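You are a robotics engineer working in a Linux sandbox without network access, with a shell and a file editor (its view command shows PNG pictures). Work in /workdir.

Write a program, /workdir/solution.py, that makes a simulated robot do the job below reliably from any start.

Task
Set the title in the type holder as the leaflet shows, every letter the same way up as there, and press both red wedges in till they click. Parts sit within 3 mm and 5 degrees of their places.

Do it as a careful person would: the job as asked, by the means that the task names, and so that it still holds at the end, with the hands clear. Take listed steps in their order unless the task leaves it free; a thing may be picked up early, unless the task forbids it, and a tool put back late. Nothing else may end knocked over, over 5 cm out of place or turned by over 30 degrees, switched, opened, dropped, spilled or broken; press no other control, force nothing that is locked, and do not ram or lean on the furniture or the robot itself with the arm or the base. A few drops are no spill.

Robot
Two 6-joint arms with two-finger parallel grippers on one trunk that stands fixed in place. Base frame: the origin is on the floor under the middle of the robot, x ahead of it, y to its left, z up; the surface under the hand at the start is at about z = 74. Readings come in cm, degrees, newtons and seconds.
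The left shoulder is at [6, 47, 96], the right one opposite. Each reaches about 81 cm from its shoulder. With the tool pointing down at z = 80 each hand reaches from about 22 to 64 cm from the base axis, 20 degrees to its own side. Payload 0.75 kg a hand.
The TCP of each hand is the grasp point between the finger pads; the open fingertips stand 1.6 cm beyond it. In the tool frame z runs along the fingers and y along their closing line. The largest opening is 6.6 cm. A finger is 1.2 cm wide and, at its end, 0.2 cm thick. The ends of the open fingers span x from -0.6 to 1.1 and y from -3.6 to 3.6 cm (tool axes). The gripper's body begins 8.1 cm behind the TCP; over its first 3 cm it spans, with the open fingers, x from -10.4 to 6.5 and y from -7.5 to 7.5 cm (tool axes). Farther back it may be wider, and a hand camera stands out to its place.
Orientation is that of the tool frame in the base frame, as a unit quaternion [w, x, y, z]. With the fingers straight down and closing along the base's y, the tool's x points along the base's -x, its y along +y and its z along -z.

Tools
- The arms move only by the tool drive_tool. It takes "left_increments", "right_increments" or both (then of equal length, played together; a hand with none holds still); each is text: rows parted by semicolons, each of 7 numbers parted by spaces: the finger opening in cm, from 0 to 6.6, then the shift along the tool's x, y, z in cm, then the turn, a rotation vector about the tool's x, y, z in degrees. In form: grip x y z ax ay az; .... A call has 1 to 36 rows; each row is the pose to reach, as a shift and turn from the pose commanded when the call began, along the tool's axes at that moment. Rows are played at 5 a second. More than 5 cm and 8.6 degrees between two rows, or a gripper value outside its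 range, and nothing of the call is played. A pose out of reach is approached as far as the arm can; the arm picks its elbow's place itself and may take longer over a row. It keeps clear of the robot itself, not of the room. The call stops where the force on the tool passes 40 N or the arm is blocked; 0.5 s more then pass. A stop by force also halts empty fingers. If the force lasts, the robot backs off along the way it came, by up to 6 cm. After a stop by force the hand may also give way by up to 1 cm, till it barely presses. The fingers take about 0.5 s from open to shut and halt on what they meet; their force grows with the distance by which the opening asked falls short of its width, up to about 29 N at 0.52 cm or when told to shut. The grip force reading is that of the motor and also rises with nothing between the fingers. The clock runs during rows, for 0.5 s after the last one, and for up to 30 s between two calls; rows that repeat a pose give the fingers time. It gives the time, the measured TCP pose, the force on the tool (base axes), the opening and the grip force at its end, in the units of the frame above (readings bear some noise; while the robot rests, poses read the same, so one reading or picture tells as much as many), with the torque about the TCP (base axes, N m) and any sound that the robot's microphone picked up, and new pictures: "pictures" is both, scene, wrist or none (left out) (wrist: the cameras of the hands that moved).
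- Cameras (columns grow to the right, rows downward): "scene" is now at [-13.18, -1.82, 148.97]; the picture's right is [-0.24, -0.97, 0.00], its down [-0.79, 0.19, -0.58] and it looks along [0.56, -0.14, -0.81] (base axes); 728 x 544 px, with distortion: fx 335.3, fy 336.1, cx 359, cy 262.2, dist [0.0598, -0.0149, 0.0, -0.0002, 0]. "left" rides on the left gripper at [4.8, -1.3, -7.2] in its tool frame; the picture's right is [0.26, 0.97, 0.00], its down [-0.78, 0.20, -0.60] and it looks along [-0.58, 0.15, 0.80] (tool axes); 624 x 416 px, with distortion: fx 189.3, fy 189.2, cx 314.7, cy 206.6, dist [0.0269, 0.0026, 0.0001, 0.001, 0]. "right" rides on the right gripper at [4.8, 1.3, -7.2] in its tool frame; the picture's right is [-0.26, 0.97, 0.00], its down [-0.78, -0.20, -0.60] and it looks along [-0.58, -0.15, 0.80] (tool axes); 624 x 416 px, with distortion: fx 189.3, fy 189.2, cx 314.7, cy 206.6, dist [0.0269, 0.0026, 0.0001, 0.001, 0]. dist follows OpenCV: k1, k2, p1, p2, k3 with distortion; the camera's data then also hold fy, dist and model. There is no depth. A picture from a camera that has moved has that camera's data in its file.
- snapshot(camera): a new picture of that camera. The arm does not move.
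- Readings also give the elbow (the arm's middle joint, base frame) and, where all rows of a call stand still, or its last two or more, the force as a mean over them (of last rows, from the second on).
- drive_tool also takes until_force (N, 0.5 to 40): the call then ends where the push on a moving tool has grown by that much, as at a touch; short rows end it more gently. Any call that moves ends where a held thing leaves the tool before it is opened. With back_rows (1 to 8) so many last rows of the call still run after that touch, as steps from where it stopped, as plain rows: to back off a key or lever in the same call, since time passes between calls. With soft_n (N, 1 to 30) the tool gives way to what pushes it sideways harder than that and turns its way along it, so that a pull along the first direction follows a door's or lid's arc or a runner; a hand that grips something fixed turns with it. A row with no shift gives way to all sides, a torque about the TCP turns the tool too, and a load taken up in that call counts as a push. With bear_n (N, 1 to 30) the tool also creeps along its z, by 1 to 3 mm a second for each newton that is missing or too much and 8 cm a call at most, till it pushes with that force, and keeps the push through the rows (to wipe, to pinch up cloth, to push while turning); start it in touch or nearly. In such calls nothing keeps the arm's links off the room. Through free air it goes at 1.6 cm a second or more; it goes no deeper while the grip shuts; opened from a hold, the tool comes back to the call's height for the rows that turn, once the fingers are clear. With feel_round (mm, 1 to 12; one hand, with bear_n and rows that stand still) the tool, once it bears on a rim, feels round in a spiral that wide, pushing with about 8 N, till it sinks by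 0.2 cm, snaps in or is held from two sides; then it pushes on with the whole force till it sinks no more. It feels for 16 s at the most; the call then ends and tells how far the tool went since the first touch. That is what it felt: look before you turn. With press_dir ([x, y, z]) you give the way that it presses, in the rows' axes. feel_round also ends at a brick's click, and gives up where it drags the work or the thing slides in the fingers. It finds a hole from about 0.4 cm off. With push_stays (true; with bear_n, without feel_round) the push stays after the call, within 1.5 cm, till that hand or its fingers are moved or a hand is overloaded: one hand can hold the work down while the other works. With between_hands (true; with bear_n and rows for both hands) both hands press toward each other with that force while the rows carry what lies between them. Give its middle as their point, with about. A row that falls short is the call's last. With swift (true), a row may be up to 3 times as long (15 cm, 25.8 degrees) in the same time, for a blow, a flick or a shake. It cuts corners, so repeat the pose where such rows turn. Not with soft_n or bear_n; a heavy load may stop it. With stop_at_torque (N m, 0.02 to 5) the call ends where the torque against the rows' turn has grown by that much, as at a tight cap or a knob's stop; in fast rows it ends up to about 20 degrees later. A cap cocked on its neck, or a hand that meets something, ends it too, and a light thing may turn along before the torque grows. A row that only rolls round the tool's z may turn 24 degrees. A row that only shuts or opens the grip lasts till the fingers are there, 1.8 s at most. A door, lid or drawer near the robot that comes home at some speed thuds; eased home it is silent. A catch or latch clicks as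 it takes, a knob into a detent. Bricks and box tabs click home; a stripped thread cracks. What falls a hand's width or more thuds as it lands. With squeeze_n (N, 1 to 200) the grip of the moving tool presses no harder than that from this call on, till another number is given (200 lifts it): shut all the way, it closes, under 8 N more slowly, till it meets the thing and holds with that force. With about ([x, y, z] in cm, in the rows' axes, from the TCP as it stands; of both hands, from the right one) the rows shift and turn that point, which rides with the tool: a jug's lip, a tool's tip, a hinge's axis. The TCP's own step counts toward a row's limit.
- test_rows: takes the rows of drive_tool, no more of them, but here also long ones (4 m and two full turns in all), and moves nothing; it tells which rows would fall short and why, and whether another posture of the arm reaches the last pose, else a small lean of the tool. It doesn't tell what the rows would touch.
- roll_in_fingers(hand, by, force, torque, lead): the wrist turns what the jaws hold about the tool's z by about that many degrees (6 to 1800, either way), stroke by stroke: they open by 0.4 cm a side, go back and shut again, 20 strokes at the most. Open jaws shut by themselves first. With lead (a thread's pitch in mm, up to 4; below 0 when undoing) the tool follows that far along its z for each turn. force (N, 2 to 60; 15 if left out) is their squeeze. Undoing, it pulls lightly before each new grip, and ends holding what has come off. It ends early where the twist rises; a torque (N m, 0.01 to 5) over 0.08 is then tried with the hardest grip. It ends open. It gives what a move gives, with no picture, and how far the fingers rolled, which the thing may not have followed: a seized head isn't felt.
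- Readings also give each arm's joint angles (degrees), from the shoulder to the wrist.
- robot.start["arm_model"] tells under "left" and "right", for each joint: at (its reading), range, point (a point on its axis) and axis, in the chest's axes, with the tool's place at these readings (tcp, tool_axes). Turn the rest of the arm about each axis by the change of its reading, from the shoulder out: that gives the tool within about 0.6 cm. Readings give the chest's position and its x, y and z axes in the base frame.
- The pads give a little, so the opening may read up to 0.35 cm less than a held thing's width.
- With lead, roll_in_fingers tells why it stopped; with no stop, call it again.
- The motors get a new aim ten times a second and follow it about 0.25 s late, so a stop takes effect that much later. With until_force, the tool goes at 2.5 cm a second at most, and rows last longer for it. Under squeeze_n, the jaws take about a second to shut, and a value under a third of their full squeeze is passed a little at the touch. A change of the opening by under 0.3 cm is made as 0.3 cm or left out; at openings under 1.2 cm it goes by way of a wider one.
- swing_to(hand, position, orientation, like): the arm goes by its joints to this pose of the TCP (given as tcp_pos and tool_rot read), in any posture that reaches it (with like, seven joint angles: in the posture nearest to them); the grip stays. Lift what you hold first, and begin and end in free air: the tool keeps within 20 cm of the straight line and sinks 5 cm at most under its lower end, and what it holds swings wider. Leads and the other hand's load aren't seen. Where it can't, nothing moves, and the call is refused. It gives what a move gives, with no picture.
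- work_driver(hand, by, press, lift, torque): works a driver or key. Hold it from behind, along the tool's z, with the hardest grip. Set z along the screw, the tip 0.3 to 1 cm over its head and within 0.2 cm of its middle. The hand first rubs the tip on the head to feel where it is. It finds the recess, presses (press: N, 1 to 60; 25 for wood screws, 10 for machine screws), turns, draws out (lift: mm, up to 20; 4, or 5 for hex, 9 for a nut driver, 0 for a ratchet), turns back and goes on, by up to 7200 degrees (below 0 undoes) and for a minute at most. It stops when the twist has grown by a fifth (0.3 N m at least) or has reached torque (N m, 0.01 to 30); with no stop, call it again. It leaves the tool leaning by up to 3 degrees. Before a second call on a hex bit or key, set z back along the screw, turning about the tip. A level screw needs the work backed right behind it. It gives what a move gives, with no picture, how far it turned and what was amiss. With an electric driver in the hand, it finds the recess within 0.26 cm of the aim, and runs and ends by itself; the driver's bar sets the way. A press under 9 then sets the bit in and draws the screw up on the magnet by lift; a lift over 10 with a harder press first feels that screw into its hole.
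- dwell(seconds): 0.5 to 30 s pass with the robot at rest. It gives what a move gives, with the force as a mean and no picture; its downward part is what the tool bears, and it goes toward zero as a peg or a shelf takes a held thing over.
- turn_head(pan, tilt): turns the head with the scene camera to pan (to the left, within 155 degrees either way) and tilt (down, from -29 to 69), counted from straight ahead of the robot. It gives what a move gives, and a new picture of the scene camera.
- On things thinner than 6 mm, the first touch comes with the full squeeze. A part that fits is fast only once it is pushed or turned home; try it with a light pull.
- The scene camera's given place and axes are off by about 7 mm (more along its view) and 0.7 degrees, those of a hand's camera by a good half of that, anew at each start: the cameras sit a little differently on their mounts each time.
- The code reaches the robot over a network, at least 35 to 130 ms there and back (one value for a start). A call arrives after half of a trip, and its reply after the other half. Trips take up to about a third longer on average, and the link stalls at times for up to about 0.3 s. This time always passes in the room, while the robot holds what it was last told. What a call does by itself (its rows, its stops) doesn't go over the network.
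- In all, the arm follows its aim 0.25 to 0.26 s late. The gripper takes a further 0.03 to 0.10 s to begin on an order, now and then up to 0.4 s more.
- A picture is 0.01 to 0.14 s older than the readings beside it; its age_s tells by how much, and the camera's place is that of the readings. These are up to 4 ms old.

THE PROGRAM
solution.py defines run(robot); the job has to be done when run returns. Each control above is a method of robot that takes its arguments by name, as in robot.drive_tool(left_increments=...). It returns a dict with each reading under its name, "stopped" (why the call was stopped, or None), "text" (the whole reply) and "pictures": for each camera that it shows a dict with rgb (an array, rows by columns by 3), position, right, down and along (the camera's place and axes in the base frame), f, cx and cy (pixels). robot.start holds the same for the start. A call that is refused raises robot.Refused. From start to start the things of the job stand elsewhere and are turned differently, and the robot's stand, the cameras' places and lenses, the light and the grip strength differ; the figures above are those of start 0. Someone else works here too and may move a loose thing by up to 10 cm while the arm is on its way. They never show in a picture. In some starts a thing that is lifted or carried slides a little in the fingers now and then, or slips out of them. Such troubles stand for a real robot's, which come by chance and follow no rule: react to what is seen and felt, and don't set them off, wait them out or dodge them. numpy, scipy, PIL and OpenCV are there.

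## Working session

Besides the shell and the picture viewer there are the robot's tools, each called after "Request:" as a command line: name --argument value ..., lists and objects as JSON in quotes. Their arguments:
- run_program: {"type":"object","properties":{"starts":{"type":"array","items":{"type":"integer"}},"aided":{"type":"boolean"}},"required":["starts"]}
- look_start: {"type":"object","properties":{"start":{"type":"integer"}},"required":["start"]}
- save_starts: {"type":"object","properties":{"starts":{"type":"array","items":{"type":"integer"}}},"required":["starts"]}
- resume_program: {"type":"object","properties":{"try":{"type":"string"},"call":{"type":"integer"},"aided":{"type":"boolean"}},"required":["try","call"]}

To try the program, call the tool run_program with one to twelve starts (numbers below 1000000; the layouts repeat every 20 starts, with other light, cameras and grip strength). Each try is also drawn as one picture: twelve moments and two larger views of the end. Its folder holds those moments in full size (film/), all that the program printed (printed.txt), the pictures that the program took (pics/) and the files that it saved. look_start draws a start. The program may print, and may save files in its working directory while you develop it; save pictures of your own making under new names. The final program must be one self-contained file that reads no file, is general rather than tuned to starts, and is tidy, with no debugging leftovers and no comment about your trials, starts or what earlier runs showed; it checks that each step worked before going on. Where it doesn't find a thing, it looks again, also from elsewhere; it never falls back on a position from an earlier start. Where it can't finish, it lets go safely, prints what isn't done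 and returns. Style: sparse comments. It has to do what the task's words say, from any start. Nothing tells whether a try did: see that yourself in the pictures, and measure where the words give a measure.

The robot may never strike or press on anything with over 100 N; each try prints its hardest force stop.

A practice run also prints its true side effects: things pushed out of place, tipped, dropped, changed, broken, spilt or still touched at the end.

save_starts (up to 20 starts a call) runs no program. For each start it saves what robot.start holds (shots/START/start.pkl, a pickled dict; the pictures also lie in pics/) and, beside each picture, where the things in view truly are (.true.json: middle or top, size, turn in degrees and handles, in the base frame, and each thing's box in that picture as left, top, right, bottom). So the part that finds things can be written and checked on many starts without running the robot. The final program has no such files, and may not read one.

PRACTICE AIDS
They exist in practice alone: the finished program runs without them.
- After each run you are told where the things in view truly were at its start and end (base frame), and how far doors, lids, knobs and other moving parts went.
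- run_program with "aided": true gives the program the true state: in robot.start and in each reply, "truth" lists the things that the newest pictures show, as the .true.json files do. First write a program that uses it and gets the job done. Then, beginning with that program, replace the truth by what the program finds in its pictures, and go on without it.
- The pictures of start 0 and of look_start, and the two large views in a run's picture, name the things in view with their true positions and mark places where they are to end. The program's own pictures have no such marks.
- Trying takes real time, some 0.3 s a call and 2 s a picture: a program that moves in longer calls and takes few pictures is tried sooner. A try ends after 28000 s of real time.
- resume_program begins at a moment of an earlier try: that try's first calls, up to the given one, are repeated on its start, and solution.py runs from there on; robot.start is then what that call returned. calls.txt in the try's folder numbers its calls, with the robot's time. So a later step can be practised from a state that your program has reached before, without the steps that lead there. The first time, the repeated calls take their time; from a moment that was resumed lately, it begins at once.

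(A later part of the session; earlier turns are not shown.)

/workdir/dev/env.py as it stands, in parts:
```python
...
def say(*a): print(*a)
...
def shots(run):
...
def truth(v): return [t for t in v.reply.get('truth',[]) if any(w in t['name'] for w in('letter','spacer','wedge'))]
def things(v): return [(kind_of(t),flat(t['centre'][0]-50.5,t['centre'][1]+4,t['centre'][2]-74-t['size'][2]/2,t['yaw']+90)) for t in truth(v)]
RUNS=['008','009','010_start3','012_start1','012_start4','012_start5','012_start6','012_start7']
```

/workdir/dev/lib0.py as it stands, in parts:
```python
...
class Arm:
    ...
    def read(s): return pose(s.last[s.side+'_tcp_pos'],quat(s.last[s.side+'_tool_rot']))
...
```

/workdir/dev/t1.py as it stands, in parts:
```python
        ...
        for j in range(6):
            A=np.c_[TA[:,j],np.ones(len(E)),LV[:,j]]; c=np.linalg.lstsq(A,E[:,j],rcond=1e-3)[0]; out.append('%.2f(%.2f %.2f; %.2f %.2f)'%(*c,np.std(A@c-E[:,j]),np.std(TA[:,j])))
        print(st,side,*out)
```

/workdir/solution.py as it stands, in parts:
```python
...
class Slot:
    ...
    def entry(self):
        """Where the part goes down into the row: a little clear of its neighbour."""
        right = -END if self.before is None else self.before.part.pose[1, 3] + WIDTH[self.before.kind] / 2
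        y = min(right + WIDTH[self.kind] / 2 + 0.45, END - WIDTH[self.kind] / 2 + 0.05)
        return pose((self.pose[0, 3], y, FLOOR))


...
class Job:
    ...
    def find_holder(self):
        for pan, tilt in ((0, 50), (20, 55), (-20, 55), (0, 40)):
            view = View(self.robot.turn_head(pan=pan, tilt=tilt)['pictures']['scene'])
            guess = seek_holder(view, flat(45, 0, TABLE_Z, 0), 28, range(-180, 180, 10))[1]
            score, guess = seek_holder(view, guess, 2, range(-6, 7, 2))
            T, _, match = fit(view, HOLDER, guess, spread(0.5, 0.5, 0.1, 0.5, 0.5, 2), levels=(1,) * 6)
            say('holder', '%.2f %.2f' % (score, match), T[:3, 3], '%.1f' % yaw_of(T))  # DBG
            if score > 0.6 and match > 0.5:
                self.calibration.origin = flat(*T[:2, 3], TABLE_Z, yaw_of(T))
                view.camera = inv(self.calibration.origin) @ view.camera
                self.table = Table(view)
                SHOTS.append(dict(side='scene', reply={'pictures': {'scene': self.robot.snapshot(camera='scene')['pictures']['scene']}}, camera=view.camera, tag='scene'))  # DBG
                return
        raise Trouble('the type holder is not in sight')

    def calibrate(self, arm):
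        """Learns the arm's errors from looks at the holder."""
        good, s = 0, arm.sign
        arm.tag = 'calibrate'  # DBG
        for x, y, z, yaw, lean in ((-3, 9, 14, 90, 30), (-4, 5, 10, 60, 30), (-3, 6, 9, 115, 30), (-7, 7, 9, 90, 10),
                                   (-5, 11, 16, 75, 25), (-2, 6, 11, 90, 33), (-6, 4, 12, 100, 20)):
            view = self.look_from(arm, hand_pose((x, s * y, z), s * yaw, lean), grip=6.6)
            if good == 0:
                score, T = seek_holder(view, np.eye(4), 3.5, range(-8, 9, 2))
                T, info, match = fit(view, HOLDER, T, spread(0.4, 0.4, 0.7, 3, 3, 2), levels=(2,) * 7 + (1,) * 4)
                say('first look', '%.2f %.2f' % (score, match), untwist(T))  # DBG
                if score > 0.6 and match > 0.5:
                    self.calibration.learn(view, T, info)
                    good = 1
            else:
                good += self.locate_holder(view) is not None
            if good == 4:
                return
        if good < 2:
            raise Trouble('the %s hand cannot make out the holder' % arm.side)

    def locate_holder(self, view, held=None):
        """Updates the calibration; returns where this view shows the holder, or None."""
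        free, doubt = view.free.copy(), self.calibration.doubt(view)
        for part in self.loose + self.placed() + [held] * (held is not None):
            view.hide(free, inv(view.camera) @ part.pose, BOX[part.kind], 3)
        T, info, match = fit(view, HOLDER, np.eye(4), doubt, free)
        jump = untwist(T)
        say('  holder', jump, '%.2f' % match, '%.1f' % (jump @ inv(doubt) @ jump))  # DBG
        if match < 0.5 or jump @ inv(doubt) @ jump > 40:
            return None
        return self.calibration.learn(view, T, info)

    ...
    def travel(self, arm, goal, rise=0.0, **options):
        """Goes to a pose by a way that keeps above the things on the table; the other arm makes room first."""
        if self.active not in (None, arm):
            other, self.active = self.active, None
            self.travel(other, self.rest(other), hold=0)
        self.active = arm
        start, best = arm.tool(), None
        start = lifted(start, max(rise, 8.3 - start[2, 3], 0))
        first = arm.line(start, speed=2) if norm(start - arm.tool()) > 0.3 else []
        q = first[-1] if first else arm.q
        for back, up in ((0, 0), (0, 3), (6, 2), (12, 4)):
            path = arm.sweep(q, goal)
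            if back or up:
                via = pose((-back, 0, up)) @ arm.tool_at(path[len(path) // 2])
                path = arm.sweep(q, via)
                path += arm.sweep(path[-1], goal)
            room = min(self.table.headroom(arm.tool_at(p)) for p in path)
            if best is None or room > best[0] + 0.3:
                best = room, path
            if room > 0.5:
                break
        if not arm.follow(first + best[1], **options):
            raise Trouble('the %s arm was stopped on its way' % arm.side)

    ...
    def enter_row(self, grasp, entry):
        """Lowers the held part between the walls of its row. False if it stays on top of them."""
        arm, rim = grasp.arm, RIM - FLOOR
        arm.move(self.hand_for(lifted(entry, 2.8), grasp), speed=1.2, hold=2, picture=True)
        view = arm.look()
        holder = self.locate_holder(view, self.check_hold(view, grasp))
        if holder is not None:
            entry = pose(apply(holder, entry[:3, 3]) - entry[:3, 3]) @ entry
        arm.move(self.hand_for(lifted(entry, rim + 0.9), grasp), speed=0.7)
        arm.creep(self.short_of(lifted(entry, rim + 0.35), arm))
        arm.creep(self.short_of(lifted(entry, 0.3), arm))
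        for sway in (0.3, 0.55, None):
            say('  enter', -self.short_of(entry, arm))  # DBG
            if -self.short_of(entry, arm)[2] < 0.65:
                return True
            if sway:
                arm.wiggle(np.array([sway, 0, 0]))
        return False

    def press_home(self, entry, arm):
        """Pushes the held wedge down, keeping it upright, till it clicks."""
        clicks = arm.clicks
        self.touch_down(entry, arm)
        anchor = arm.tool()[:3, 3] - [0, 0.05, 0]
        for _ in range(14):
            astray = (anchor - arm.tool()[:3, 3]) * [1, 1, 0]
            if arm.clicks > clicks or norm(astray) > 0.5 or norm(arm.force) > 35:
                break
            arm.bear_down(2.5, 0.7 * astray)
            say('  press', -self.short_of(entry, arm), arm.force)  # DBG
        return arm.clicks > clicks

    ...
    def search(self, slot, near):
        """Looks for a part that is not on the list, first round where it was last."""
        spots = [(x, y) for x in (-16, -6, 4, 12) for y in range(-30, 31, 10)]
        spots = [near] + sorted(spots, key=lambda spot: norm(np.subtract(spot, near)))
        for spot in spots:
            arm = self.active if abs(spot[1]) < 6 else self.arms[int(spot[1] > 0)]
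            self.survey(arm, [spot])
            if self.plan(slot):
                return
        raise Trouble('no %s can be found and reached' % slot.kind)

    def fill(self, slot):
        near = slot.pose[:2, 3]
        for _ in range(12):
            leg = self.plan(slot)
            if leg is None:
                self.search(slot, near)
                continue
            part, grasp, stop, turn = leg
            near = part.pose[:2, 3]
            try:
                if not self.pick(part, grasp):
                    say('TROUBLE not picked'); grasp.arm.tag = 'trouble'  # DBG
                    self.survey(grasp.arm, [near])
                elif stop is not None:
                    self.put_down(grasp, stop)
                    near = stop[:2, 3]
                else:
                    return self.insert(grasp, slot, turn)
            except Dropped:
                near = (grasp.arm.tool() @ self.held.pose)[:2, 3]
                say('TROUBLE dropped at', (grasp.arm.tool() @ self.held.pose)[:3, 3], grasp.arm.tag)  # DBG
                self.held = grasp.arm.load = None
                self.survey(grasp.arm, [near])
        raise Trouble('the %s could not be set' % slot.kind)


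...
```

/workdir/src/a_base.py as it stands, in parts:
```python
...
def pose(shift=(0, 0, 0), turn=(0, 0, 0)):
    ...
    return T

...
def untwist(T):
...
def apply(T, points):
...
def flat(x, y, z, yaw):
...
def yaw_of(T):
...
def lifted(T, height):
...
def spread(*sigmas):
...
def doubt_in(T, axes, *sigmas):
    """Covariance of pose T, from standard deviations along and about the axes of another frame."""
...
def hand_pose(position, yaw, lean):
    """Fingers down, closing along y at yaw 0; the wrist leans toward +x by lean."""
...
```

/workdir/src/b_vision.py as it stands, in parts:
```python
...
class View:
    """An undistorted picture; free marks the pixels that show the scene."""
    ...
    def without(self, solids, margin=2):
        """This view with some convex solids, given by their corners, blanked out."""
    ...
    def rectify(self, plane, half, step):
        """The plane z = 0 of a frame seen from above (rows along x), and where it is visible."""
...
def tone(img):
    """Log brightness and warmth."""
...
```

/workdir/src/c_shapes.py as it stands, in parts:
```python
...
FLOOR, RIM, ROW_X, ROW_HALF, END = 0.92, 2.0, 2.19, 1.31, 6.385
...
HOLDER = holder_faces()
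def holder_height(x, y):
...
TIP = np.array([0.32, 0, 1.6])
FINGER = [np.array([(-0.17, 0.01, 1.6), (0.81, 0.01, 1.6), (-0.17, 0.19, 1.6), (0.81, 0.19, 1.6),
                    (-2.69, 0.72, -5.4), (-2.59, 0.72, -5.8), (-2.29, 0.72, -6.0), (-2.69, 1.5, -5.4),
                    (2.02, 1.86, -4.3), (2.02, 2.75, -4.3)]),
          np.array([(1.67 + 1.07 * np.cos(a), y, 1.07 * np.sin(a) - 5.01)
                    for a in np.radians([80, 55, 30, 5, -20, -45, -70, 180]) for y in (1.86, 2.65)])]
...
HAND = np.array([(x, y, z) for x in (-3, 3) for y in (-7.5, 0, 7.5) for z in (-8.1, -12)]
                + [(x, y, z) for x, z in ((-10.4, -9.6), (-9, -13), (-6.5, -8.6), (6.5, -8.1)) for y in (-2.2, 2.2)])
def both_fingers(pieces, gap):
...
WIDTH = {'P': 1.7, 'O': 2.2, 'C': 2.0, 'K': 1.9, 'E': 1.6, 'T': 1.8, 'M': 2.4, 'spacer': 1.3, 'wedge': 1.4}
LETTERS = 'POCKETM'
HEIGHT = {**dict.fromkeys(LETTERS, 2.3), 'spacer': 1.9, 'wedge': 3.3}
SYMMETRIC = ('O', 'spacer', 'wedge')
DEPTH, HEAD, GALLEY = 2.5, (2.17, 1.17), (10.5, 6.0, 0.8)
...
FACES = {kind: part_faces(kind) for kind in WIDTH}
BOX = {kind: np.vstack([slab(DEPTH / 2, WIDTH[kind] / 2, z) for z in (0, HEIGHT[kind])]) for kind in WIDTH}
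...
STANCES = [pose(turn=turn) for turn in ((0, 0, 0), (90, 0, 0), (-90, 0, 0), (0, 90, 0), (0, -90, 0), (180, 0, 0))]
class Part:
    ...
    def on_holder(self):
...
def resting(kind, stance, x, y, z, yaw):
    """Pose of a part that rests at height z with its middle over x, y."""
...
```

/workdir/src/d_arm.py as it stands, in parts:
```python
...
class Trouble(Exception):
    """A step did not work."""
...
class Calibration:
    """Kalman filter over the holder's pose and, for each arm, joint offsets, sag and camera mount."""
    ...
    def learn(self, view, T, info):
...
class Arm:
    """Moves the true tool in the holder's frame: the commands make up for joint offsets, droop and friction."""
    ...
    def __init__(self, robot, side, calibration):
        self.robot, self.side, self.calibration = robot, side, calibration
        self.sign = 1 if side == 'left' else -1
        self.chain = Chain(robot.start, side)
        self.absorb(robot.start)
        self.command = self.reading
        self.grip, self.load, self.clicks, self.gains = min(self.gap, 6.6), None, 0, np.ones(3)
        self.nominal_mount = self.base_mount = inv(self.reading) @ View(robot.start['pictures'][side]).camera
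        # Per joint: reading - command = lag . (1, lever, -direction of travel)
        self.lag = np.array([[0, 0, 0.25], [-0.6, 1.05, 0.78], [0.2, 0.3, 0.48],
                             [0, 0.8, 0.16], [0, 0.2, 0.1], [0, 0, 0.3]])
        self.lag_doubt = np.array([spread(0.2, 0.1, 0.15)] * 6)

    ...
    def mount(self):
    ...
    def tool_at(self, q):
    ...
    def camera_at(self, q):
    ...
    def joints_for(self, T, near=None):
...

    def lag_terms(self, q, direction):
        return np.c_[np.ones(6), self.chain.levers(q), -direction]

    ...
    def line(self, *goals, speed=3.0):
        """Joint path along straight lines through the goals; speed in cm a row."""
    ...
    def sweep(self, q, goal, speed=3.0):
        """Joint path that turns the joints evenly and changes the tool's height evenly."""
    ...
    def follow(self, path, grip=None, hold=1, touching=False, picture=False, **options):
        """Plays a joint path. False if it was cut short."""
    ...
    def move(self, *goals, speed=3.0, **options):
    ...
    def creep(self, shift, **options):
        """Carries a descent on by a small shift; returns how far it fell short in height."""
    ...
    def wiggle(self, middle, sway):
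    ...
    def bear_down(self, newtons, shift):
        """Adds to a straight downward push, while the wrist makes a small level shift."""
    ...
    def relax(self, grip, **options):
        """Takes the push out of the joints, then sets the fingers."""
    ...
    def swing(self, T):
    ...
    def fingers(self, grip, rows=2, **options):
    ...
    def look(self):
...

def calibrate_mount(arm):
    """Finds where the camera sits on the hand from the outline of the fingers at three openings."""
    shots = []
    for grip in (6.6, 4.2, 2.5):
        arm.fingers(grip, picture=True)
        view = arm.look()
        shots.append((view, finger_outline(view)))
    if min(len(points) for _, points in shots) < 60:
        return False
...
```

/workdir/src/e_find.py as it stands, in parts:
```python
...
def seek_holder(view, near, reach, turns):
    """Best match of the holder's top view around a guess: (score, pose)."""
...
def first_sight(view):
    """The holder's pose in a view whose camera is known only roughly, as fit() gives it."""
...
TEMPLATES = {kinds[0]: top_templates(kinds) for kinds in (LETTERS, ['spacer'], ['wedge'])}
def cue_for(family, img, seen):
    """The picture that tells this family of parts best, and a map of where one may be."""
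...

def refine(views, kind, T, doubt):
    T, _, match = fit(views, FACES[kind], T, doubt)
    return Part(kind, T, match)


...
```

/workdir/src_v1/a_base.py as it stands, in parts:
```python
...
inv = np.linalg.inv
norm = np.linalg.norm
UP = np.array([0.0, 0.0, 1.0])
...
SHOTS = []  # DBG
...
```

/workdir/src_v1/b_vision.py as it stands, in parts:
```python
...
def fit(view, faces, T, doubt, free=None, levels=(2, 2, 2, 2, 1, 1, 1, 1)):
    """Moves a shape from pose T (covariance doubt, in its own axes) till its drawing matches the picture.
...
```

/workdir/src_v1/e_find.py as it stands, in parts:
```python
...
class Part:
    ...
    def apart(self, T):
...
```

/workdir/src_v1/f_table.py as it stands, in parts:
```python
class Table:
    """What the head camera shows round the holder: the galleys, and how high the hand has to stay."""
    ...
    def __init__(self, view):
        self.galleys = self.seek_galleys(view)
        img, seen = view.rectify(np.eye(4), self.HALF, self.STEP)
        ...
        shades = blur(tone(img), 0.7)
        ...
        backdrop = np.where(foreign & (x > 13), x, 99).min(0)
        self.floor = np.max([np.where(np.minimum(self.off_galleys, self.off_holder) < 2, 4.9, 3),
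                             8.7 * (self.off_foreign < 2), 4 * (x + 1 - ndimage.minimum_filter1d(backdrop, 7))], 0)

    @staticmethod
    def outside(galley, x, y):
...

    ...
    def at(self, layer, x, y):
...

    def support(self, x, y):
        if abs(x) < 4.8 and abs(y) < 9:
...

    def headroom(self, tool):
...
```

```bash
cd /workdir && python3 - <<'E'
s=open('src/f_table.py').read()
i=s.index("        self.floor = np.max("); j=s.index("    @staticmethod")
s=s[:i]+'''        self.floor = np.max([np.where(self.off_holder < 2, 3, np.where(self.off_galleys < 2.5, 2, 1.2)),
                             8.7 * (self.off_foreign < 2), 4 * (x + 1 - ndimage.minimum_filter1d(backdrop, 7))], 0)

'''+s[j:]
i=s.index("    def support(")
s=s[:i]+'''    def headroom(self, tool, parts):
        """How far the gripper's body stays above what it must not touch."""
        points = apply(tool, HAND)
        floor = self.at(self.floor, *points[:, :2].T)
        if parts:
            tops = np.array([(*part.middle[:2], part.corners[:, 2].max() + 0.8) for part in parts])
            floor = np.maximum(floor, ((norm(points[:, None, :2] - tops[:, :2], axis=2) < 4) * tops[:, 2]).max(1))
        return (points[:, 2] - floor).min()


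'''
open('src/f_table.py','w').write(s)
E
cat > src/g_job.py <<'E'
# ---------------------------------------------------------------- planning

# As on the leaflet: each row from right to left, the row by the handle first.
ROWS = ((ROW_X, ('P', 'O', 'C', 'K', 'E', 'T', 'wedge')),
        (-ROW_X, ('spacer', 'M', 'E', 'M', 'O', 'spacer', 'wedge')))


class Slot:
    def __init__(self, kind, x, y, before):
        self.kind, self.before, self.part = kind, before, None
        self.pose = pose((x, y, FLOOR))

    def entry(self):
        """Where the part goes down into the row: a little clear of its neighbour."""
        right = -END if self.before is None else self.before.part.middle[1] + WIDTH[self.before.kind] / 2
        y = min(right + WIDTH[self.kind] / 2 + 0.45, END - WIDTH[self.kind] / 2 + 0.05)
        return pose((self.pose[0, 3], y, FLOOR))


class Grasp:
    """The tool's pose in the frame of a part that rests in a stance. At yaw 90 or -90 it closes across the row."""
    BLADE = np.vstack([FINGER[0][:4] * (1 - s) + FINGER[0][[4, 8, 7, 9]] * s for s in (0, 0.15, 0.3)])

    def __init__(self, arm, kind, stance, yaw, lean, rise):
        self.arm, self.kind, self.lean, self.name = arm, kind, lean, (arm.side, yaw, lean)
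        corners, closing = apply(stance, BOX[kind]), flat(0, 0, 0, yaw)[:3, 1]
        spot = apply(stance, {'wedge': 1.95, 'spacer': 1.35}.get(kind, 1.5) * UP)
        spot += closing * (closing @ (corners.mean(0) - spot))
        spot[2] = max(spot[2], corners[:, 2].min() + 0.8) + rise
        self.axis = np.abs(closing @ stance[:3, :3]).argmax()
        self.span = (*(HEAD if kind == 'wedge' else (DEPTH, WIDTH[kind])), HEIGHT[kind])[self.axis]
        self.opening = self.span + 1.3
        self.pivot = inv(stance) @ flat(*spot, yaw)
        self.tool = self.pivot @ hand_pose((-0.004 * lean, 0, 0), 0, lean) @ pose(-TIP)
        self.blades = apply(self.tool, np.vstack(both_fingers([self.BLADE], self.opening)))
        self.penalty = abs(lean - 28) / 25 + (self.axis > 0) + 4 * rise

    def __repr__(self): return '<%s %s>' % (self.kind, self.name)  # DBG

    def hover(self, T):
        """The shift that takes the fingertips clear of a part at pose T."""
        top = apply(inv(self.pivot), BOX[self.kind])[:, 2].max()
        return (T @ self.pivot)[:3, 2] * (top + 2.2)


def effort(A, B):
    step = untwist(inv(A) @ B)
    return norm(step[:3]) / 50 + norm(step[3:]) / 200


class Planner:
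    """Chooses the next leg for a part: into its slot, or to a stop on the table where it is turned or handed over."""

    def __init__(self, job, slot, part):
        self.table, self.arms, self.failed, self.slot, self.part = job.table, job.arms, job.failed, slot, part
        self.others = [p for p in job.parts() if p is not part]
        room = np.min([self.table.off_holder, self.table.off_galleys, self.table.off_foreign]
                      + [np.hypot(self.table.x - p.middle[0], self.table.y - p.middle[1]) - 2 for p in self.others], 0)
        self.spots = []
        for x, y in ((-11, 0), (-12, 5), (-12, -5), (-16, 0)):
            merit = np.minimum(room, 5) - 0.3 * np.hypot(self.table.x - x, self.table.y - y)
            self.spots.append([layer.flat[merit.argmax()] for layer in (self.table.x, self.table.y)])

    def grasps(self, stance):
        rises = (0, 0.5) if self.part.on_holder() and not self.part.upright else (0,)
        return [Grasp(arm, self.part.kind, stance, yaw, lean, rise) for arm in self.arms for yaw in (-90, 90, 0, 180)
                for lean in (42, 35, 30, 24, 15, 3, -10, -20, -30, -48) for rise in rises]

    def stops(self, stance):
        return [resting(self.part.kind, stance, x, y, 0, yaw) for x, y in self.spots for yaw in range(-180, 180, 30)]

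    def cost(self, grasp, T):
        """How hard it is to hold the part at pose T with this grasp; infinite if it cannot be done."""
        tool = T @ grasp.tool
        if tool[2, 2] > -0.55 or abs(tool[2, 1]) > 0.7:
            return np.inf
        strain = grasp.arm.strain(tool)
        if np.isinf(strain) or self.table.headroom(tool, self.others) < 0:
            return np.inf
        points = apply(T, grasp.blades)
        if (points[:, 2] < holder_height(*points[:, :2].T) + 0.05).any():
            return np.inf
        for part in self.others:
            if part.apart(T[:3, 3]) < 8:
                local = apply(inv(part.pose), points)
                if np.all((local > BOX[part.kind].min(0) - 0.2) & (local < BOX[part.kind].max(0) + 0.2), 1).any():
                    return np.inf
        low = max(0, 4.9 - apply(tool, HAND)[:, 2].min())
        return max(strain, grasp.arm.strain(lifted(tool, 4))) + 0.7 * low + 3 * abs(tool[2, 1])

    def settings(self):
        """The ways to hold an upright part in its slot: (cost, grasp, pose)."""
        slot, ways = self.slot, []
        for grasp in self.grasps(STANCES[0]):
            for turn in (0,) if slot.kind in LETTERS else (0, 180):
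                if grasp.axis == 0 and 10 < grasp.lean < 40:
                    entry, home = (T @ flat(0, 0, 0, turn) for T in (slot.entry(), slot.pose))
                    cost = max(self.cost(grasp, entry), self.cost(grasp, home))
                    if slot.kind == 'wedge':
                        cost += grasp.arm.strain(lifted(home @ grasp.tool, -3))
                    ways.append((cost + 2 * grasp.penalty, grasp, entry))
        return [way for way in ways if way[0] < np.inf]

    def turnings(self):
        """The ways to put a toppled part down a quarter turn nearer to upright."""
        stance, settings, ways = self.part.stance, self.settings(), []
        stops = [T for better in STANCES if round(better[2, 2] - stance[2, 2]) == 1 for T in self.stops(better)]
        onward = [min(self.least(settings, T), 8) if T[2, 2] > 0.5 else 0 for T in stops]
        for grasp in self.grasps(stance):
            costs = [self.cost(grasp, T) + rest for T, rest in zip(stops, onward)]
            ways.append((min(costs), grasp, stops[np.argmin(costs)]))
        return [way for way in ways if way[0] < np.inf]

    def least(self, ways, T):
        return min([cost + self.cost(grasp, T) for cost, grasp, _ in ways] + [np.inf])

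    def leg(self):
        """(cost, part, grasp, pose to bring it to)"""
        part = self.part
        ways = self.settings() if part.stance is STANCES[0] else self.turnings()
        legs = [(cost + self.cost(grasp, part.pose) + effort(part.pose, T) + 3 * self.failed.count(grasp.name), grasp, T)
                for cost, grasp, T in ways]
        if min([leg[0] for leg in legs] + [np.inf]) > min([way[0] for way in ways] + [np.inf]) + 4:
            stops = self.stops(part.stance)
            onward = [self.least(ways, T) for T in stops]
            for grasp in self.grasps(part.stance):
                cost = self.cost(grasp, part.pose) + grasp.penalty + 3 + 3 * self.failed.count(grasp.name)
                legs += [(cost + rest + self.cost(grasp, T) + effort(part.pose, T), grasp, T)
                         for T, rest in zip(stops, onward) if cost + rest < np.inf]
        cost, grasp, T = min(legs, key=lambda leg: leg[0], default=(np.inf, None, None))
        return cost + 5 * max(0, 0.75 - part.score) - 100 * part.on_holder(), part, grasp, T


# ---------------------------------------------------------------- the job

TABLE_Z, CARRY = 74.0, 5.2


class Job:
    def __init__(self, robot):
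        self.robot, self.calibration = robot, Calibration()
        self.arms = [Arm(robot, side, self.calibration) for side in ('right', 'left')]
        self.slots, self.loose, self.failed = [], [], []
        self.table = self.active = self.grasp = self.in_hand = None
        for x, kinds in ROWS:
            for i, kind in enumerate(kinds):
                y = -END + sum(WIDTH[k] for k in kinds[:i]) + WIDTH[kind] / 2
                self.slots.append(Slot(kind, x, y, self.slots[-1] if i else None))

    def placed(self):
        return [slot.part for slot in self.slots if slot.part]

    def parts(self):
        return self.loose + self.placed()

    def missing(self, kind):
        return sum(slot.kind == kind for slot in self.slots) - sum(part.kind == kind for part in self.parts())

    # ------------------------------------------------------------ getting ready

    def prepare(self):
        for arm in self.arms:
            arm.move(hand_pose((32, 24 * arm.sign, 99), 0, 0), touching=True)
            arm.swing(hand_pose((32, 24 * arm.sign, 99), 0, 0))
            for where, yaw, lean in (((44, 22, 100), 0, -75), ((44, 28, 102), 15, -85), ((38, 10, 92), 0, 10)):
                arm.move(hand_pose(np.multiply(where, (1, arm.sign, 1)), yaw * arm.sign, lean))
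                if calibrate_mount(arm):
                    break
            arm.move(hand_pose((31, 45 * arm.sign, 99), 20 * arm.sign, 0), grip=6.6)
        self.find_holder()
        for arm in self.arms:
            self.calibrate(arm)
            for galley in self.table.galleys:
                if galley[1, 3] * arm.sign > 0:
                    for along in (-6, 0, 7):
                        self.survey(apply(galley, (along, 0, 0)), arm)

    def find_holder(self):
        for pan, tilt in ((0, 50), (20, 55), (-20, 55), (0, 40)):
            view = View(self.robot.turn_head(pan=pan, tilt=tilt)['pictures']['scene'])
            guess = seek_holder(view, flat(45, 0, TABLE_Z, 0), 28, range(-180, 180, 10))[1]
            score, guess = seek_holder(view, guess, 2, range(-6, 7, 2))
            T, _, match = fit([view], HOLDER, guess, spread(2, 2, 0.3, 1, 1, 8), levels=(1,))
            say('holder', '%.2f %.2f' % (score, match), T[:3, 3], '%.1f' % yaw_of(T))  # DBG
            if score > 0.6 and match > 0.5:
                self.calibration.origin = flat(*T[:2, 3], TABLE_Z, yaw_of(T))
                view.camera = inv(self.calibration.origin) @ view.camera
                self.table = Table(view)
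                SHOTS.append(dict(side='scene', reply={'pictures': {'scene': self.robot.snapshot(camera='scene')['pictures']['scene']}}, camera=view.camera, tag='scene'))  # DBG
                return
        raise Trouble('the type holder is not in sight')

    def calibrate(self, arm):
        """Learns the arm's errors from four looks at the holder that agree."""
        good, before = 0, copy.deepcopy(vars(self.calibration))
        arm.tag = 'calibrate'  # DBG
        for x, y, z, yaw, lean in 2 * ((-3, 9, 13, 90, 30), (-4, 5, 10, 60, 30), (-3, 6, 9, 115, 30), (-7, 7, 9, 90, 10),
                                       (-5, 7, 12, 75, 25), (-2, 6, 11, 90, 33), (-6, 4, 12, 100, 20)):
            view = self.look_from(arm, hand_pose((x, arm.sign * y, z), arm.sign * yaw, lean))
            if good and self.locate_holder(view, 0.6) is not None:
                good += 1
            else:
                vars(self.calibration).update(copy.deepcopy(before))
                view.camera = arm.camera_at(view.q)
                T, info, match = first_sight(view)
                say('first look', '%.2f' % match, untwist(T))  # DBG
                good = int(match > 0.55)
                if good:
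                    self.calibration.learn(view, T, info)
            if good == 4:
                img, seen = view.rectify(pose(RIM * UP), (0.5, 6), 0.25)
                grey = np.median(img[seen > 0], 0)
                arm.gains = grey.mean() / grey
                return
        raise Trouble('the %s hand cannot make out the holder' % arm.side)

    # ------------------------------------------------------------ looking

    def locate_holder(self, view, least=0.5, held=()):
        """Updates the calibration; returns where this view shows the holder, or None."""
        doubt = self.calibration.doubt(view)
        clear = view.without([part.corners for part in (*self.parts(), *held)], 3)
        T, info, match = fit([clear], HOLDER, np.eye(4), 2 * doubt)
        jump = untwist(T)
        say('  holder', jump, '%.2f' % match, '%.1f' % (jump @ inv(doubt) @ jump))  # DBG
        if match < least or jump @ inv(doubt) @ jump > 30:
            return None
        return self.calibration.learn(view, T, info)

    def note_parts(self, view, centre, reach):
        """Brings the list of loose parts up to date with those that the view shows upright."""
        table = self.table

        def allowed(x, y):
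            return (abs(x) > 5.2 or abs(y) > 9.5) and (
                table.at(table.off_foreign, x, y)[0] > 1 or table.at(table.off_galleys, x, y)[0] < 0)

        found = find_parts(view, centre, reach, allowed)
        for part in found:
            part.score -= 0.3 * part.apart(view.camera[:3, 3]) / view.camera[2, 3]
            old = [p for p in self.loose if p.apart(part.middle) < 1.5]
            if not old or part.score > old[0].score - 0.05:
                self.loose = [p for p in self.loose if p not in old] + [part]
        say('  seen', found)  # DBG
        return found

    def arms_for(self, spot):
        first = self.active if self.active and abs(spot[1]) < 6 else self.arms[int(spot[1] > 0)]
        return sorted(self.arms, key=lambda arm: arm is not first)

    def can_look(self, arm, T):
        return arm.strain(T) < 2 and self.table.headroom(T, self.parts()) > 1

    def survey(self, spot, arm):
        """Looks down on a spot and notes the parts round it."""
        arm.tag = 'survey'  # DBG
        for back in (0, 3, 6, 10):
            for yaw, lean in ((90, 25), (120, 25), (60, 10)):
                T = hand_pose((spot[0] - back, spot[1] + 4 * arm.sign, 11), yaw * arm.sign, lean)
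                if self.can_look(arm, T):
                    view = self.look_from(arm, T)
                    self.note_parts(view, view.camera[:3, 3], 13)
                    return view

    def circle(self, spot):
        """Slanting views of a spot from several sides."""
        def stations(arm):
            found = {}
            for yaw in range(-180, 180, 15):
                for lean in (0, 12, -10, 24):
                    T = hand_pose((0, 0, 0), yaw, lean)
                    camera = T @ arm.mount()
                    T[:3, 3] = np.r_[spot[:2], 1.5] - camera[:3, 3] - 16 * camera[:3, 2]
                    if yaw not in found and self.can_look(arm, T):
                        found[yaw] = T
            return list(found.values())

        arm, poses = max(((arm, stations(arm)) for arm in self.arms_for(spot)), key=lambda a: min(len(a[1]), 14))
        poses.sort(key=lambda T: arm.joints_for(T)[5])
        arm.tag = 'circle'  # DBG
        chosen = sorted({round(s * (len(poses) - 1)) for s in (0.05, 0.35, 0.65, 0.95)}) if poses else []
        return [self.look_from(arm, poses[i]) for i in chosen]

    def inspect(self, kind, spot):
        """Looks a spot over for a part in any position."""
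        views = self.circle(spot)
        part = find_fallen(views, kind, spot, self.parts()) if views else None
        say('  INSPECT', kind, spot[:2], part)  # DBG
        return part

    def search(self, kind, near, looks):
        """Looks for a part that is not on the list, first round where it was last."""
        spots = sorted(itertools.product((-16, -6, 4, 12), range(-30, 31, 10)), key=lambda spot: norm(spot - near[:2]))
        missing, tried = self.missing(kind), []
        for spot in ([near] + spots)[:looks]:
            view = self.survey(spot, self.arms_for(spot)[0])
            leads = [] if view is None else stray_patches(view, kind, self.parts())
            for lead in leads[:2] + [near]:
                if self.missing(kind) >= missing and all(norm((lead - other)[:2]) > 3 for other in tried):
                    tried.append(lead)
                    self.loose += filter(None, [self.inspect(kind, lead)])
            if self.missing(kind) < missing:
                return True
        return False

    def recognise(self, part, view):
        """Finds an unlisted part again at about its known place and lists it; None if it is not there."""
        seen = []
        if part.upright and not part.on_holder() and view.camera[2, 2] < -0.75:
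            seen = self.note_parts(view, part.middle, 5)
            seen = [p for p in seen if p in self.loose and p.apart(part.middle) < 2]
        if not seen:
            doubt = doubt_in(part.pose, pose(part.middle), 0.6, 0.6, 0.25, 2, 2, 10)
            seen = [relocate(unhidden(view, part, self.parts()), part, doubt, 0.45)]
            say('  relocated', seen)  # DBG
            if seen[0].score < 0.6:
                return None
            self.loose += seen
        return seen[0] if seen[0].kind == part.kind else None

    # ------------------------------------------------------------ moving about

    def park(self):
        arm, self.active = self.active, None
        if arm:
            self.route(arm, hand_pose((-15, 30 * arm.sign, 17), 70 * arm.sign, 15), hold=0)

    def travel(self, arm, goal, **options):
        if self.active is not arm:
            self.park()
        self.active = arm
        self.route(arm, goal, **options)

    def route(self, arm, goal, **options):
        """Goes to a pose by a way that keeps above the things on the table."""
        for clearance in (8.3, 12):
            start, best = arm.tool(), None
            first = arm.line(lifted(start, clearance - start[2, 3]), speed=2) if start[2, 3] < clearance - 0.3 else []
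            q = first[-1] if first else arm.q
            for back, up in ((0, 0), (0, 3), (6, 2), (12, 4)):
                path = arm.sweep(q, goal)
                if back or up:
                    path = arm.sweep(q, pose((-back, 0, up)) @ arm.tool_at(path[len(path) // 2]))
                    path += arm.sweep(path[-1], goal)
                room = min(min(self.table.headroom(arm.tool_at(p), self.parts()), 1 + arm.leeway(p)) for p in path)
                if best is None or room > best[0] + 0.3:
                    best = room, path
                if room > 0.5:
                    break
            if arm.follow(first + best[1], **options):
                return
        raise Trouble('the %s arm was stopped on its way' % arm.side)

    def look_from(self, arm, T):
        self.travel(arm, T, grip=6.6, hold=2, picture=True)
        return arm.look()

    # ------------------------------------------------------------ handling

    def held(self):
        return Part(self.grasp.kind, self.active.tool() @ self.in_hand)

    def hand_for(self, T):
        return T @ inv(self.in_hand)

    def short_of(self, T):
        return (T - self.held().pose)[:3, 3]

    def approach(self, part, grasp):
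        """Brings the open fingers over the part and looks again; returns it, or None if it is not there."""
        arm, hover = grasp.arm, grasp.hover(part.pose)
        self.travel(arm, lifted(pose(hover) @ part.pose @ grasp.tool, 2), grip=grasp.opening, hold=0)
        for _ in range(3):
            arm.move(pose(hover) @ part.pose @ grasp.tool, speed=1.5, hold=2, picture=True)
            self.loose.remove(part)
            seen = self.recognise(part, arm.look())
            if seen is None:
                return None
            if part.kind in SYMMETRIC and (inv(part.pose) @ seen.pose)[0, 0] < 0:
                seen = self.loose[self.loose.index(seen)] = Part(seen.kind, seen.pose @ flat(0, 0, 0, 180), seen.score)
            shift, turn, part = seen.apart(part.middle), norm(untwist(inv(part.pose) @ seen.pose)[3:]), seen
            if turn > 15:
                return None
            if shift < 0.7 and turn < 5:
                break
        return part

    def pick(self, part, grasp):
        """Takes the part up; False if that did not work."""
        arm = grasp.arm
        arm.tag = 'pick ' + part.kind  # DBG
        part = self.approach(part, grasp)
        if part is None:
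            return False
        hover, goal = grasp.hover(part.pose), part.pose @ grasp.tool
        up = hover / norm(hover)
        arm.move(pose(hover - 1.5 * up) @ goal, speed=1)
        arm.creep((goal - arm.tool())[:3, 3] + 0.45 * up)
        arm.creep((goal - arm.tool())[:3, 3] * [0.7, 0.7, 1])
        offset = (inv(arm.tool()) @ part.pose - inv(grasp.tool))[:3, 3] * [1, 0, 1]
        arm.fingers(0, rows=3)
        say('  gripped', arm.gap, (arm.tool() - goal)[:3, 3])  # DBG
        self.loose.remove(part)
        if not -0.35 < arm.gap - grasp.span < 0.15:
            self.failed.append(grasp.name)
            arm.relax(grasp.opening)
            return False
        self.grasp, arm.load = grasp, grasp.span
        self.in_hand = self.as_taken = pose(offset) @ inv(grasp.tool)
        rise = CARRY - part.corners[:, 2].min()
        arm.move(lifted(arm.tool(), rise), speed=1.2, hold=2, picture=True, touching=True)
        if self.check_hold(arm.look()) < 0.55:
            self.failed.append(grasp.name)
            self.set_aside()
            return False
        return True

    def check_hold(self, view):
        """Measures how the part sits in the fingers; returns the match."""
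        part = Part(self.grasp.kind, view.tool @ self.as_taken)
        pivot = part.pose @ self.grasp.pivot
        doubt = doubt_in(part.pose, pivot, 0.4, 0.06, 0.25, 0.7, 4, 1)
        seen = refine([view], part.kind, part.pose, doubt)
        if seen.score < 0.6:
            starts = [pivot @ pose((x, 0, 0), (0, turn, 0)) @ inv(pivot) @ part.pose
                      for x, turn in ((-0.4, 0), (0.4, 0), (0, -15), (0, 15), (0, -30), (0, 30))]
            other = max((refine([view], part.kind, T, doubt) for T in starts), key=lambda p: p.score)
            seen = other if other.score > seen.score + 0.1 else seen
        say('  held', untwist(inv(part.pose) @ seen.pose), '%.2f' % seen.score)  # DBG
        if seen.score > 0.55:
            self.in_hand = inv(view.tool) @ seen.pose
        return seen.score

    def touch_down(self, T):
        """Lowers the held part till it stands."""
        for _ in range(8):
            if self.active.creep(-np.clip(-self.short_of(T)[2], 0.35, 0.8) * UP) > 0.2:
                break
        say('  down at', -self.short_of(T))  # DBG

    def let_go(self, opening):
        arm, part = self.active, self.held()
        rise = part.corners[:, 2].max() + 2.2 - apply(arm.tool(), TIP)[2]
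        self.grasp = None
        arm.relax(opening)
        arm.move(lifted(arm.tool(), rise), speed=1, hold=2, picture=True)
        return arm.look()

    def put_down(self, T):
        arm, grasp = self.active, self.grasp
        arm.tag = 'put ' + grasp.kind  # DBG
        self.travel(arm, self.hand_for(lifted(T, CARRY)), hold=0)
        self.travel(arm, self.hand_for(lifted(T, 1.4)), hold=2, picture=True) if False else arm.move(self.hand_for(lifted(T, 1.4)), speed=1.5, hold=2, picture=True)
        self.check_hold(arm.look())
        self.touch_down(T)
        part = Part(grasp.kind, pose(-self.short_of(T) * [1, 1, 0]) @ T)
        self.recognise(part, self.let_go(grasp.opening))

    def set_aside(self):
        """Puts whatever is held down on a free spot of the table."""
        part = self.held()
        planner = Planner(self, None, part)
        self.put_down(min(planner.stops(part.stance), key=lambda T: planner.cost(self.grasp, T) + effort(part.pose, T)))

    def enter_row(self, entry):
        """Lowers the held part between the walls of its row. False if it stays on top of them."""
        arm, rim = self.active, RIM - FLOOR
        arm.move(self.hand_for(lifted(entry, 2.8)), speed=1.2, hold=2, picture=True)
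        view = arm.look()
        self.check_hold(view)
        holder = self.locate_holder(view, held=[self.held()])
        if holder is not None:
            entry = pose(apply(holder, entry[:3, 3]) - entry[:3, 3]) @ entry
        arm.move(self.hand_for(lifted(entry, rim + 0.9)), speed=0.7)
        arm.creep(self.short_of(lifted(entry, rim + 0.35)))
        sway = 0.35
        for _ in range(7):
            blocked = arm.creep(np.maximum(self.short_of(entry), (-1, -1, -0.75))) > 0.25
            if blocked and self.short_of(entry)[2] < -0.3:
                arm.wiggle(self.short_of(entry) * [1, 1, 0], np.array([sway, 0, 0]))
                sway += 0.2
            off = -self.short_of(entry)
            say('  enter', off, blocked, arm.force)  # DBG
            if off[2] < 0.3 or sway > 0.7:
                break
        return off[2] < 0.6 and abs(off[0]) < 0.25

    def close_up(self, slot):
        """Slides the held part along the row till it and those before it move no farther."""
        for _ in range(5):
            before = self.short_of(slot.pose)[1]
            self.active.creep(np.array([0, -0.5, 0]))
            if self.short_of(slot.pose)[1] < before + 0.2 and before > -0.25:
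                break
        say('  in at', -self.short_of(slot.pose), self.active.force)  # DBG

    def press_home(self, entry):
        """Pushes the held wedge down, keeping it upright, till it clicks."""
        arm = self.active
        clicks, anchor = arm.clicks, arm.tool()[:3, 3] - [0, 0.05, 0]
        for _ in range(16):
            astray = (anchor - arm.tool()[:3, 3]) * [1, 1, 0]
            if arm.clicks > clicks or norm(astray) > 0.5 or norm(arm.force) > 35:
                break
            arm.bear_down(2.5, 0.7 * astray)
            say('  press', -self.short_of(entry), arm.force)  # DBG

    def insert(self, slot, entry):
        arm, grasp = self.active, self.grasp
        arm.tag = 'insert ' + grasp.kind  # DBG
        self.travel(arm, self.hand_for(lifted(entry, CARRY - FLOOR)), hold=0)
        for aside in (0, 0, 0.2, -0.2):
            clicks = arm.clicks
            if self.enter_row(pose((aside, 0, 0)) @ entry):
                if slot.kind != 'wedge':
                    self.close_up(slot)
                    break
                if arm.clicks == clicks:
                    self.press_home(entry)
            if slot.kind == 'wedge' and arm.clicks > clicks:
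                break
            arm.relax(0)
            arm.load = grasp.span
            arm.move(lifted(arm.tool(), 3.5), speed=1, touching=True)
        else:
            self.failed.append(grasp.name)
            return self.set_aside()
        T = pose((0, -self.short_of(entry)[1], 0)) @ entry
        self.confirm(slot, Part(slot.kind, T), self.let_go(grasp.span + 0.7))

    def confirm(self, slot, part, view):
        """Counts the part as set if it is seen to stand in its slot."""
        def sits(seen):
            x, y, z = (seen.pose - slot.pose)[:3, 3]
            return (seen.score > 0.55 and seen.upright and abs(x) < 0.3 and abs(z) < 0.5
                    and abs(y) < (0.4 if slot.pose[1, 3] > 3 else 0.8))

        self.locate_holder(view, held=[part])
        clear, doubt = unhidden(view, part, self.parts()), spread(0.3, 0.4, 0.8, 4, 4, 4)
        seen = max((refine([clear], slot.kind, lifted(part.pose, z), doubt) for z in (0, RIM - FLOOR)), key=lambda p: p.score)
        say('  SET', seen, untwist(inv(slot.pose) @ seen.pose))  # DBG
        if not sits(seen):
            say('TROUBLE not confirmed')  # DBG
            seen = self.inspect(slot.kind, part.middle)
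        if seen and sits(seen):
            slot.part = Part(slot.kind, pose((0, seen.middle[1] - part.middle[1], 0)) @ part.pose)
        elif seen:
            self.loose.append(seen)

    def fill(self, slot):
        self.failed, near = [], None
        for _ in range(20):
            if near is not None and self.missing(slot.kind) > 0:
                self.search(slot.kind, near, 5)
            legs = [Planner(self, slot, part).leg() for part in self.loose if part.kind == slot.kind]
            cost, part, grasp, goal = min(legs, key=lambda leg: leg[0], default=[np.inf] * 4)
            if cost == np.inf:
                if not self.search(slot.kind, slot.pose[:3, 3] if near is None else near, 30):
                    raise Trouble('no %s can be found and reached' % slot.kind)
                continue
            say('PLAN', '%.1f' % cost, part, grasp, Part(part.kind, goal))  # DBG
            near = part.middle
            try:
                if self.pick(part, grasp):
                    near = goal[:3, 3]
                    if Part(slot.kind, goal).on_holder():
                        self.insert(slot, goal)
                    else:
                        self.put_down(goal)
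                else: say('TROUBLE not picked')  # DBG
            except Dropped:
                near, self.grasp, grasp.arm.load = self.held().middle, None, None
                say('TROUBLE dropped at', near, grasp.arm.tag)  # DBG
            if slot.part:
                return
        raise Trouble('the %s could not be set' % slot.kind)


E
python3 - <<'E'
def sub(path,*pairs):
    s=open(path).read()
    for a,b in pairs:
        assert a in s,(path,a)
        s=s.replace(a,b)
    open(path,'w').write(s)
sub('/workdir/src/g_job.py',("self.travel(arm, self.hand_for(lifted(T, 1.4)), hold=2, picture=True) if False else ",""))
sub('/workdir/src/d_arm.py',("    def lag_terms(",'''    def leeway(self, q):
        """Degrees that the joints are short of their limits, or the elbow of being stretched."""
        return min(*(q - self.chain.limits[:, 0]), *(self.chain.limits[:, 1] - q), q[2] - 22)

    def lag_terms('''))
s=open('/workdir/src/e_find.py').read()
i=s.index('def refine(')
s=s[:i]+'''def refine(views, kind, T, doubt, levels=(2, 1)):
    T, _, match = fit(views, FACES[kind], T, doubt, levels)
    return Part(kind, T, match)


def relocate(view, part, doubt, step):
    starts = [pose((x, y, 0)) @ part.pose for x in (-step, 0, step) for y in (-step, 0, step)]
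    best = max((refine([view], part.kind, T, doubt, levels=(2,)) for T in starts), key=lambda p: p.score)
    return refine([view], part.kind, best.pose, doubt)


def unhidden(view, part, others):
    """The view without the parts that may stand in front of this one."""
    eye = view.camera[:3, 3]
    return view.without([p.corners for p in others if norm(p.middle - eye) < norm(part.middle - eye)], 1)


def ground(view, x, y):
    """Height of what lies round a spot: a galley is browner than the table."""
    img, seen = view.rectify(pose((x, y, 0.4)), (2.2, 2.2), 0.2)
    seen[4:-4, 4:-4] = 0
    return GALLEY[2] * (seen.any() and np.median(tone(img)[seen > 0][:, 1]) > 0.7)


def find_parts(view, centre, reach, allowed):
    """Upright parts on the table or the galleys within reach of a point."""
    parts, eye, base = [], view.camera[:3, 3], ground(view, *centre[:2]) if reach < 8 else 0.4
    for family, (names, masks, patterns) in TEMPLATES.items():
        plane = pose((*centre[:2], base + HEIGHT[family]))
        img, seen = view.rectify(plane, (reach + 2.6, reach + 2.6), 0.1)
        if seen.sum() < 500:
            continue
        feature, cue = cue_for(family, img, seen)
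        peaks = (cue > 1) & (cue == ndimage.maximum_filter(cue, 19)) & (ndimage.uniform_filter(seen, 21) > 0.93)
        peaks = np.argwhere(peaks[25:-25, 25:-25]) + 25
        for i, j in sorted(peaks, key=lambda p: -cue[p[0], p[1]])[:14]:
            windows = np.lib.stride_tricks.sliding_window_view(feature[i - 25:i + 26, j - 25:j + 26], (39, 39))
            windows = windows.reshape(169, -1) - feature[i, j]
            variance = windows ** 2 @ masks.T - (windows @ masks.T) ** 2 / masks.sum(1)
            scores = windows @ patterns.T / np.sqrt(variance + 0.002 * masks.sum(1))
            shift, best = np.unravel_index(scores.argmax(), scores.shape)
            kind, turn = names[best]
            top = plane[:3, 3] + np.r_[np.add((i, j), divmod(shift, 13)) - 6 - len(seen) // 2, 0] * 0.1
            if scores.max() < 0.6 or not allowed(*top[:2]):
                continue
            z = ground(view, *top[:2])
            top = eye + (top - eye) * (z + HEIGHT[kind] - eye[2]) / (top[2] - eye[2])
            turns = (0, 45, 90, 135) if kind == 'O' else (0,)
            part = max((refine([view], kind, flat(*top[:2], z, turn + t), spread(1, 1, 0.25, 1, 1, 40))
                        for t in turns), key=lambda p: p.score)
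            if part.score > 0.5 and scores.max() + part.score > 1.3:
                top, yaw = apply(part.pose, HEIGHT[kind] * UP), yaw_of(part.pose)
                yaw = (yaw + 45) % 180 - 45 if kind in SYMMETRIC else yaw
                parts.append(Part(kind, flat(*top - HEIGHT[kind] * UP, yaw), (part.score + scores.max()) / 2))
    parts.sort(key=lambda p: -p.score)
    return [p for n, p in enumerate(parts) if all(p.apart(other.middle) > 1.2 for other in parts[:n])]


def stray_patches(view, kind, known):
    return []


def find_fallen(views, kind, spot, known):
    return None


'''
open('/workdir/src/e_find.py','w').write(s)
E
cat > dev/det.py <<'E'
# detector against truth on stored pick/survey/put views
exec(open('dev/env.py').read())
tot=np.zeros(4); Z={}; miss=[]
for run in (sys.argv[1:] or RUNS[1:]):
  S=shots(run); gains={}
  for n,v in enumerate(S):
    if v.side=='scene' or 'truth' not in v.reply: continue
    if v.tag=='calibrate' and not hasattr(v,'gains'):
        img,seen=v.rectify(pose(RIM*UP),(.5,6),.25); g=np.median(img[seen>0],0); gains[v.side]=g.mean()/g
    if v.tag[:4] not in('pick','surv','put ') or v.reply[v.side+'_grip_force']>20 or v.camera[2,2]>-.75: continue
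    v.img=v.img*np.float32(gains.get(v.side,1)); th=[Part(k,T) for (k,T),t in zip(things(v),truth(v)) if t.get('tilt',0)<5]
    if v.tag=='survey': c,r=v.camera[:3,3],13
    else: c,r=apply(v.tool,TIP),5
    F=find_parts(v,c,r,lambda x,y:abs(x)>5.2 or abs(y)>9.5)
    for p in F:
        t=min(th,key=lambda t:t.apart(p.middle)); dy=(yaw_of(p.pose)-yaw_of(t.pose)+90)%180-90 if p.kind in SYMMETRIC else (yaw_of(p.pose)-yaw_of(t.pose)+180)%360-180
        if t.apart(p.middle)>1.5 or t.kind!=p.kind or abs(dy)>10: print('FALSE',run[-6:],n,v.tag,p,t); tot[2]+=1
        else:
            tot[0]+=1; dz=p.pose[2,3]-t.pose[2,3]
            if r==5: Z.setdefault(p.kind,[]).append(dz)
            if abs(dz)>.5: print('Z',run[-6:],n,v.tag,p,t)
    for t in th:
        if not t.on_holder() and t.apart(c)<(2 if r==5 else 5) and not any(p.apart(t.middle)<1.5 for p in F): print('MISS',run[-6:],n,v.tag,t); tot[1]+=1
print(tot,{k:'%.2f±%.2f'%(np.mean(z),np.std(z)) for k,z in Z.items()})
E
time OMP_NUM_THREADS=1 python3 dev/det.py
```

```text
MISS 009 12 survey wedge(0.4 -20.0 0.75 11 q0.00)
MISS start3 12 survey wedge(6.5 -18.9 0.75 17 q0.00)
Z start1 20 survey spacer(-13.5 14.6 0.08 105 q0.89) spacer(-13.1 14.7 0.75 -75 q0.00)
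Z start1 77 survey spacer(-13.6 14.3 0.06 104 q0.85) spacer(-13.1 14.7 0.75 -75 q0.00)
Z start4 20 survey E(-4.8 15.4 0.05 7 q0.86) E(-4.4 15.6 0.85 8 q0.00)
Z start4 21 survey spacer(0.4 16.4 0.17 102 q0.93) spacer(0.9 16.3 0.75 -78 q0.00)
Z start4 21 survey E(-5.0 15.6 0.02 8 q0.75) E(-4.4 15.6 0.85 8 q0.00)
Z start4 22 survey spacer(0.1 16.6 0.11 101 q0.87) spacer(0.9 16.3 0.75 -78 q0.00)
Z start4 22 survey K(5.6 17.2 0.07 2 q0.84) K(6.2 17.0 0.85 3 q0.00)
Z start4 36 pick K spacer(0.2 16.6 0.07 102 q0.86) spacer(0.9 16.3 0.75 -78 q0.00)
MISS start4 49 put E E(-11.8 5.0 0.05 0 q0.00)
MISS start4 56 pick E E(-11.7 5.2 0.05 1 q0.00)
MISS start4 57 survey E(-11.7 5.2 0.05 1 q0.00)
MISS start4 58 pick E E(-11.7 5.2 0.05 1 q0.00)
MISS start4 59 survey E(-11.7 5.2 0.05 1 q0.00)
MISS start4 60 survey E(-11.7 5.2 0.05 1 q0.00)
MISS start4 62 pick E E(-11.7 5.2 0.05 1 q0.00)
MISS start4 63 survey E(-11.7 5.2 0.05 1 q0.00)
MISS start4 64 survey E(-11.7 5.2 0.05 1 q0.00)
MISS start4 65 pick E E(-11.7 5.2 0.05 1 q0.00)
MISS start4 66 survey E(-11.7 5.2 0.05 1 q0.00)
MISS start4 67 pick E E(-11.7 5.2 0.05 1 q0.00)
MISS start4 68 survey E(-11.7 5.2 0.05 1 q0.00)
MISS start4 69 survey E(-11.7 5.2 0.05 1 q0.00)
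MISS start4 71 pick E E(-11.7 5.2 0.05 1 q0.00)
Z start5 21 survey spacer(-7.2 15.5 0.16 99 q0.90) spacer(-6.9 15.8 0.75 -81 q0.00)
Z start5 21 survey E(-12.7 15.0 0.02 5 q0.73) E(-12.2 15.3 0.85 5 q0.00)
Z start5 22 survey spacer(-7.6 15.5 0.08 99 q0.86) spacer(-6.9 15.8 0.75 -81 q0.00)
Z start5 22 survey K(-1.9 15.9 0.07 -0 q0.73) K(-1.5 16.2 0.85 0 q0.00)
MISS start5 41 survey K(-1.5 16.2 0.85 0 q0.00)
Z start5 48 survey spacer(-7.6 15.6 0.16 99 q0.84) spacer(-6.9 15.8 0.75 -81 q0.00)
Z start5 48 survey K(-2.0 16.0 0.06 -0 q0.75) K(-1.5 16.2 0.85 0 q0.00)
Z start5 48 survey O(-8.2 21.8 0.10 7 q0.73) O(-7.4 21.7 0.85 9 q0.00)
Z start5 49 survey spacer(-7.1 15.5 0.15 99 q0.90) spacer(-6.9 15.8 0.75 -81 q0.00)
Z start5 49 survey E(-12.7 15.0 0.05 5 q0.75) E(-12.2 15.3 0.85 5 q0.00)
Z start5 53 survey E(-2.6 21.8 0.14 5 q0.78) E(-2.0 22.2 0.85 5 q0.00)
Z start5 53 survey O(-8.2 21.4 0.19 10 q0.71) O(-7.4 21.7 0.85 9 q0.00)
Z start5 54 survey spacer(-13.2 20.8 0.16 4 q0.76) spacer(-12.7 21.3 0.75 5 q0.00)
Z start5 54 survey O(-7.7 21.2 0.19 8 q0.75) O(-7.4 21.7 0.85 9 q0.00)
MISS start6 11 survey O(2.3 -21.8 0.85 108 q0.00)
MISS start6 12 survey M(7.5 -20.3 0.85 21 q0.00)
MISS start7 12 survey O(-9.1 -20.4 0.85 101 q0.00)
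[358.  21.   0.   0.] {'P': '-0.17±0.09', 'O': '-0.16±0.13', 'C': '-0.06±0.09', 'T': '-0.05±0.04', 'K': '-0.10±0.05', 'E': '-0.23±0.08', 'wedge': '0.03±0.06', 'spacer': '-0.06±0.23', 'M': '-0.16±0.15'}
real	0m23.796s
user	0m22.868s
sys	0m0.852s
```

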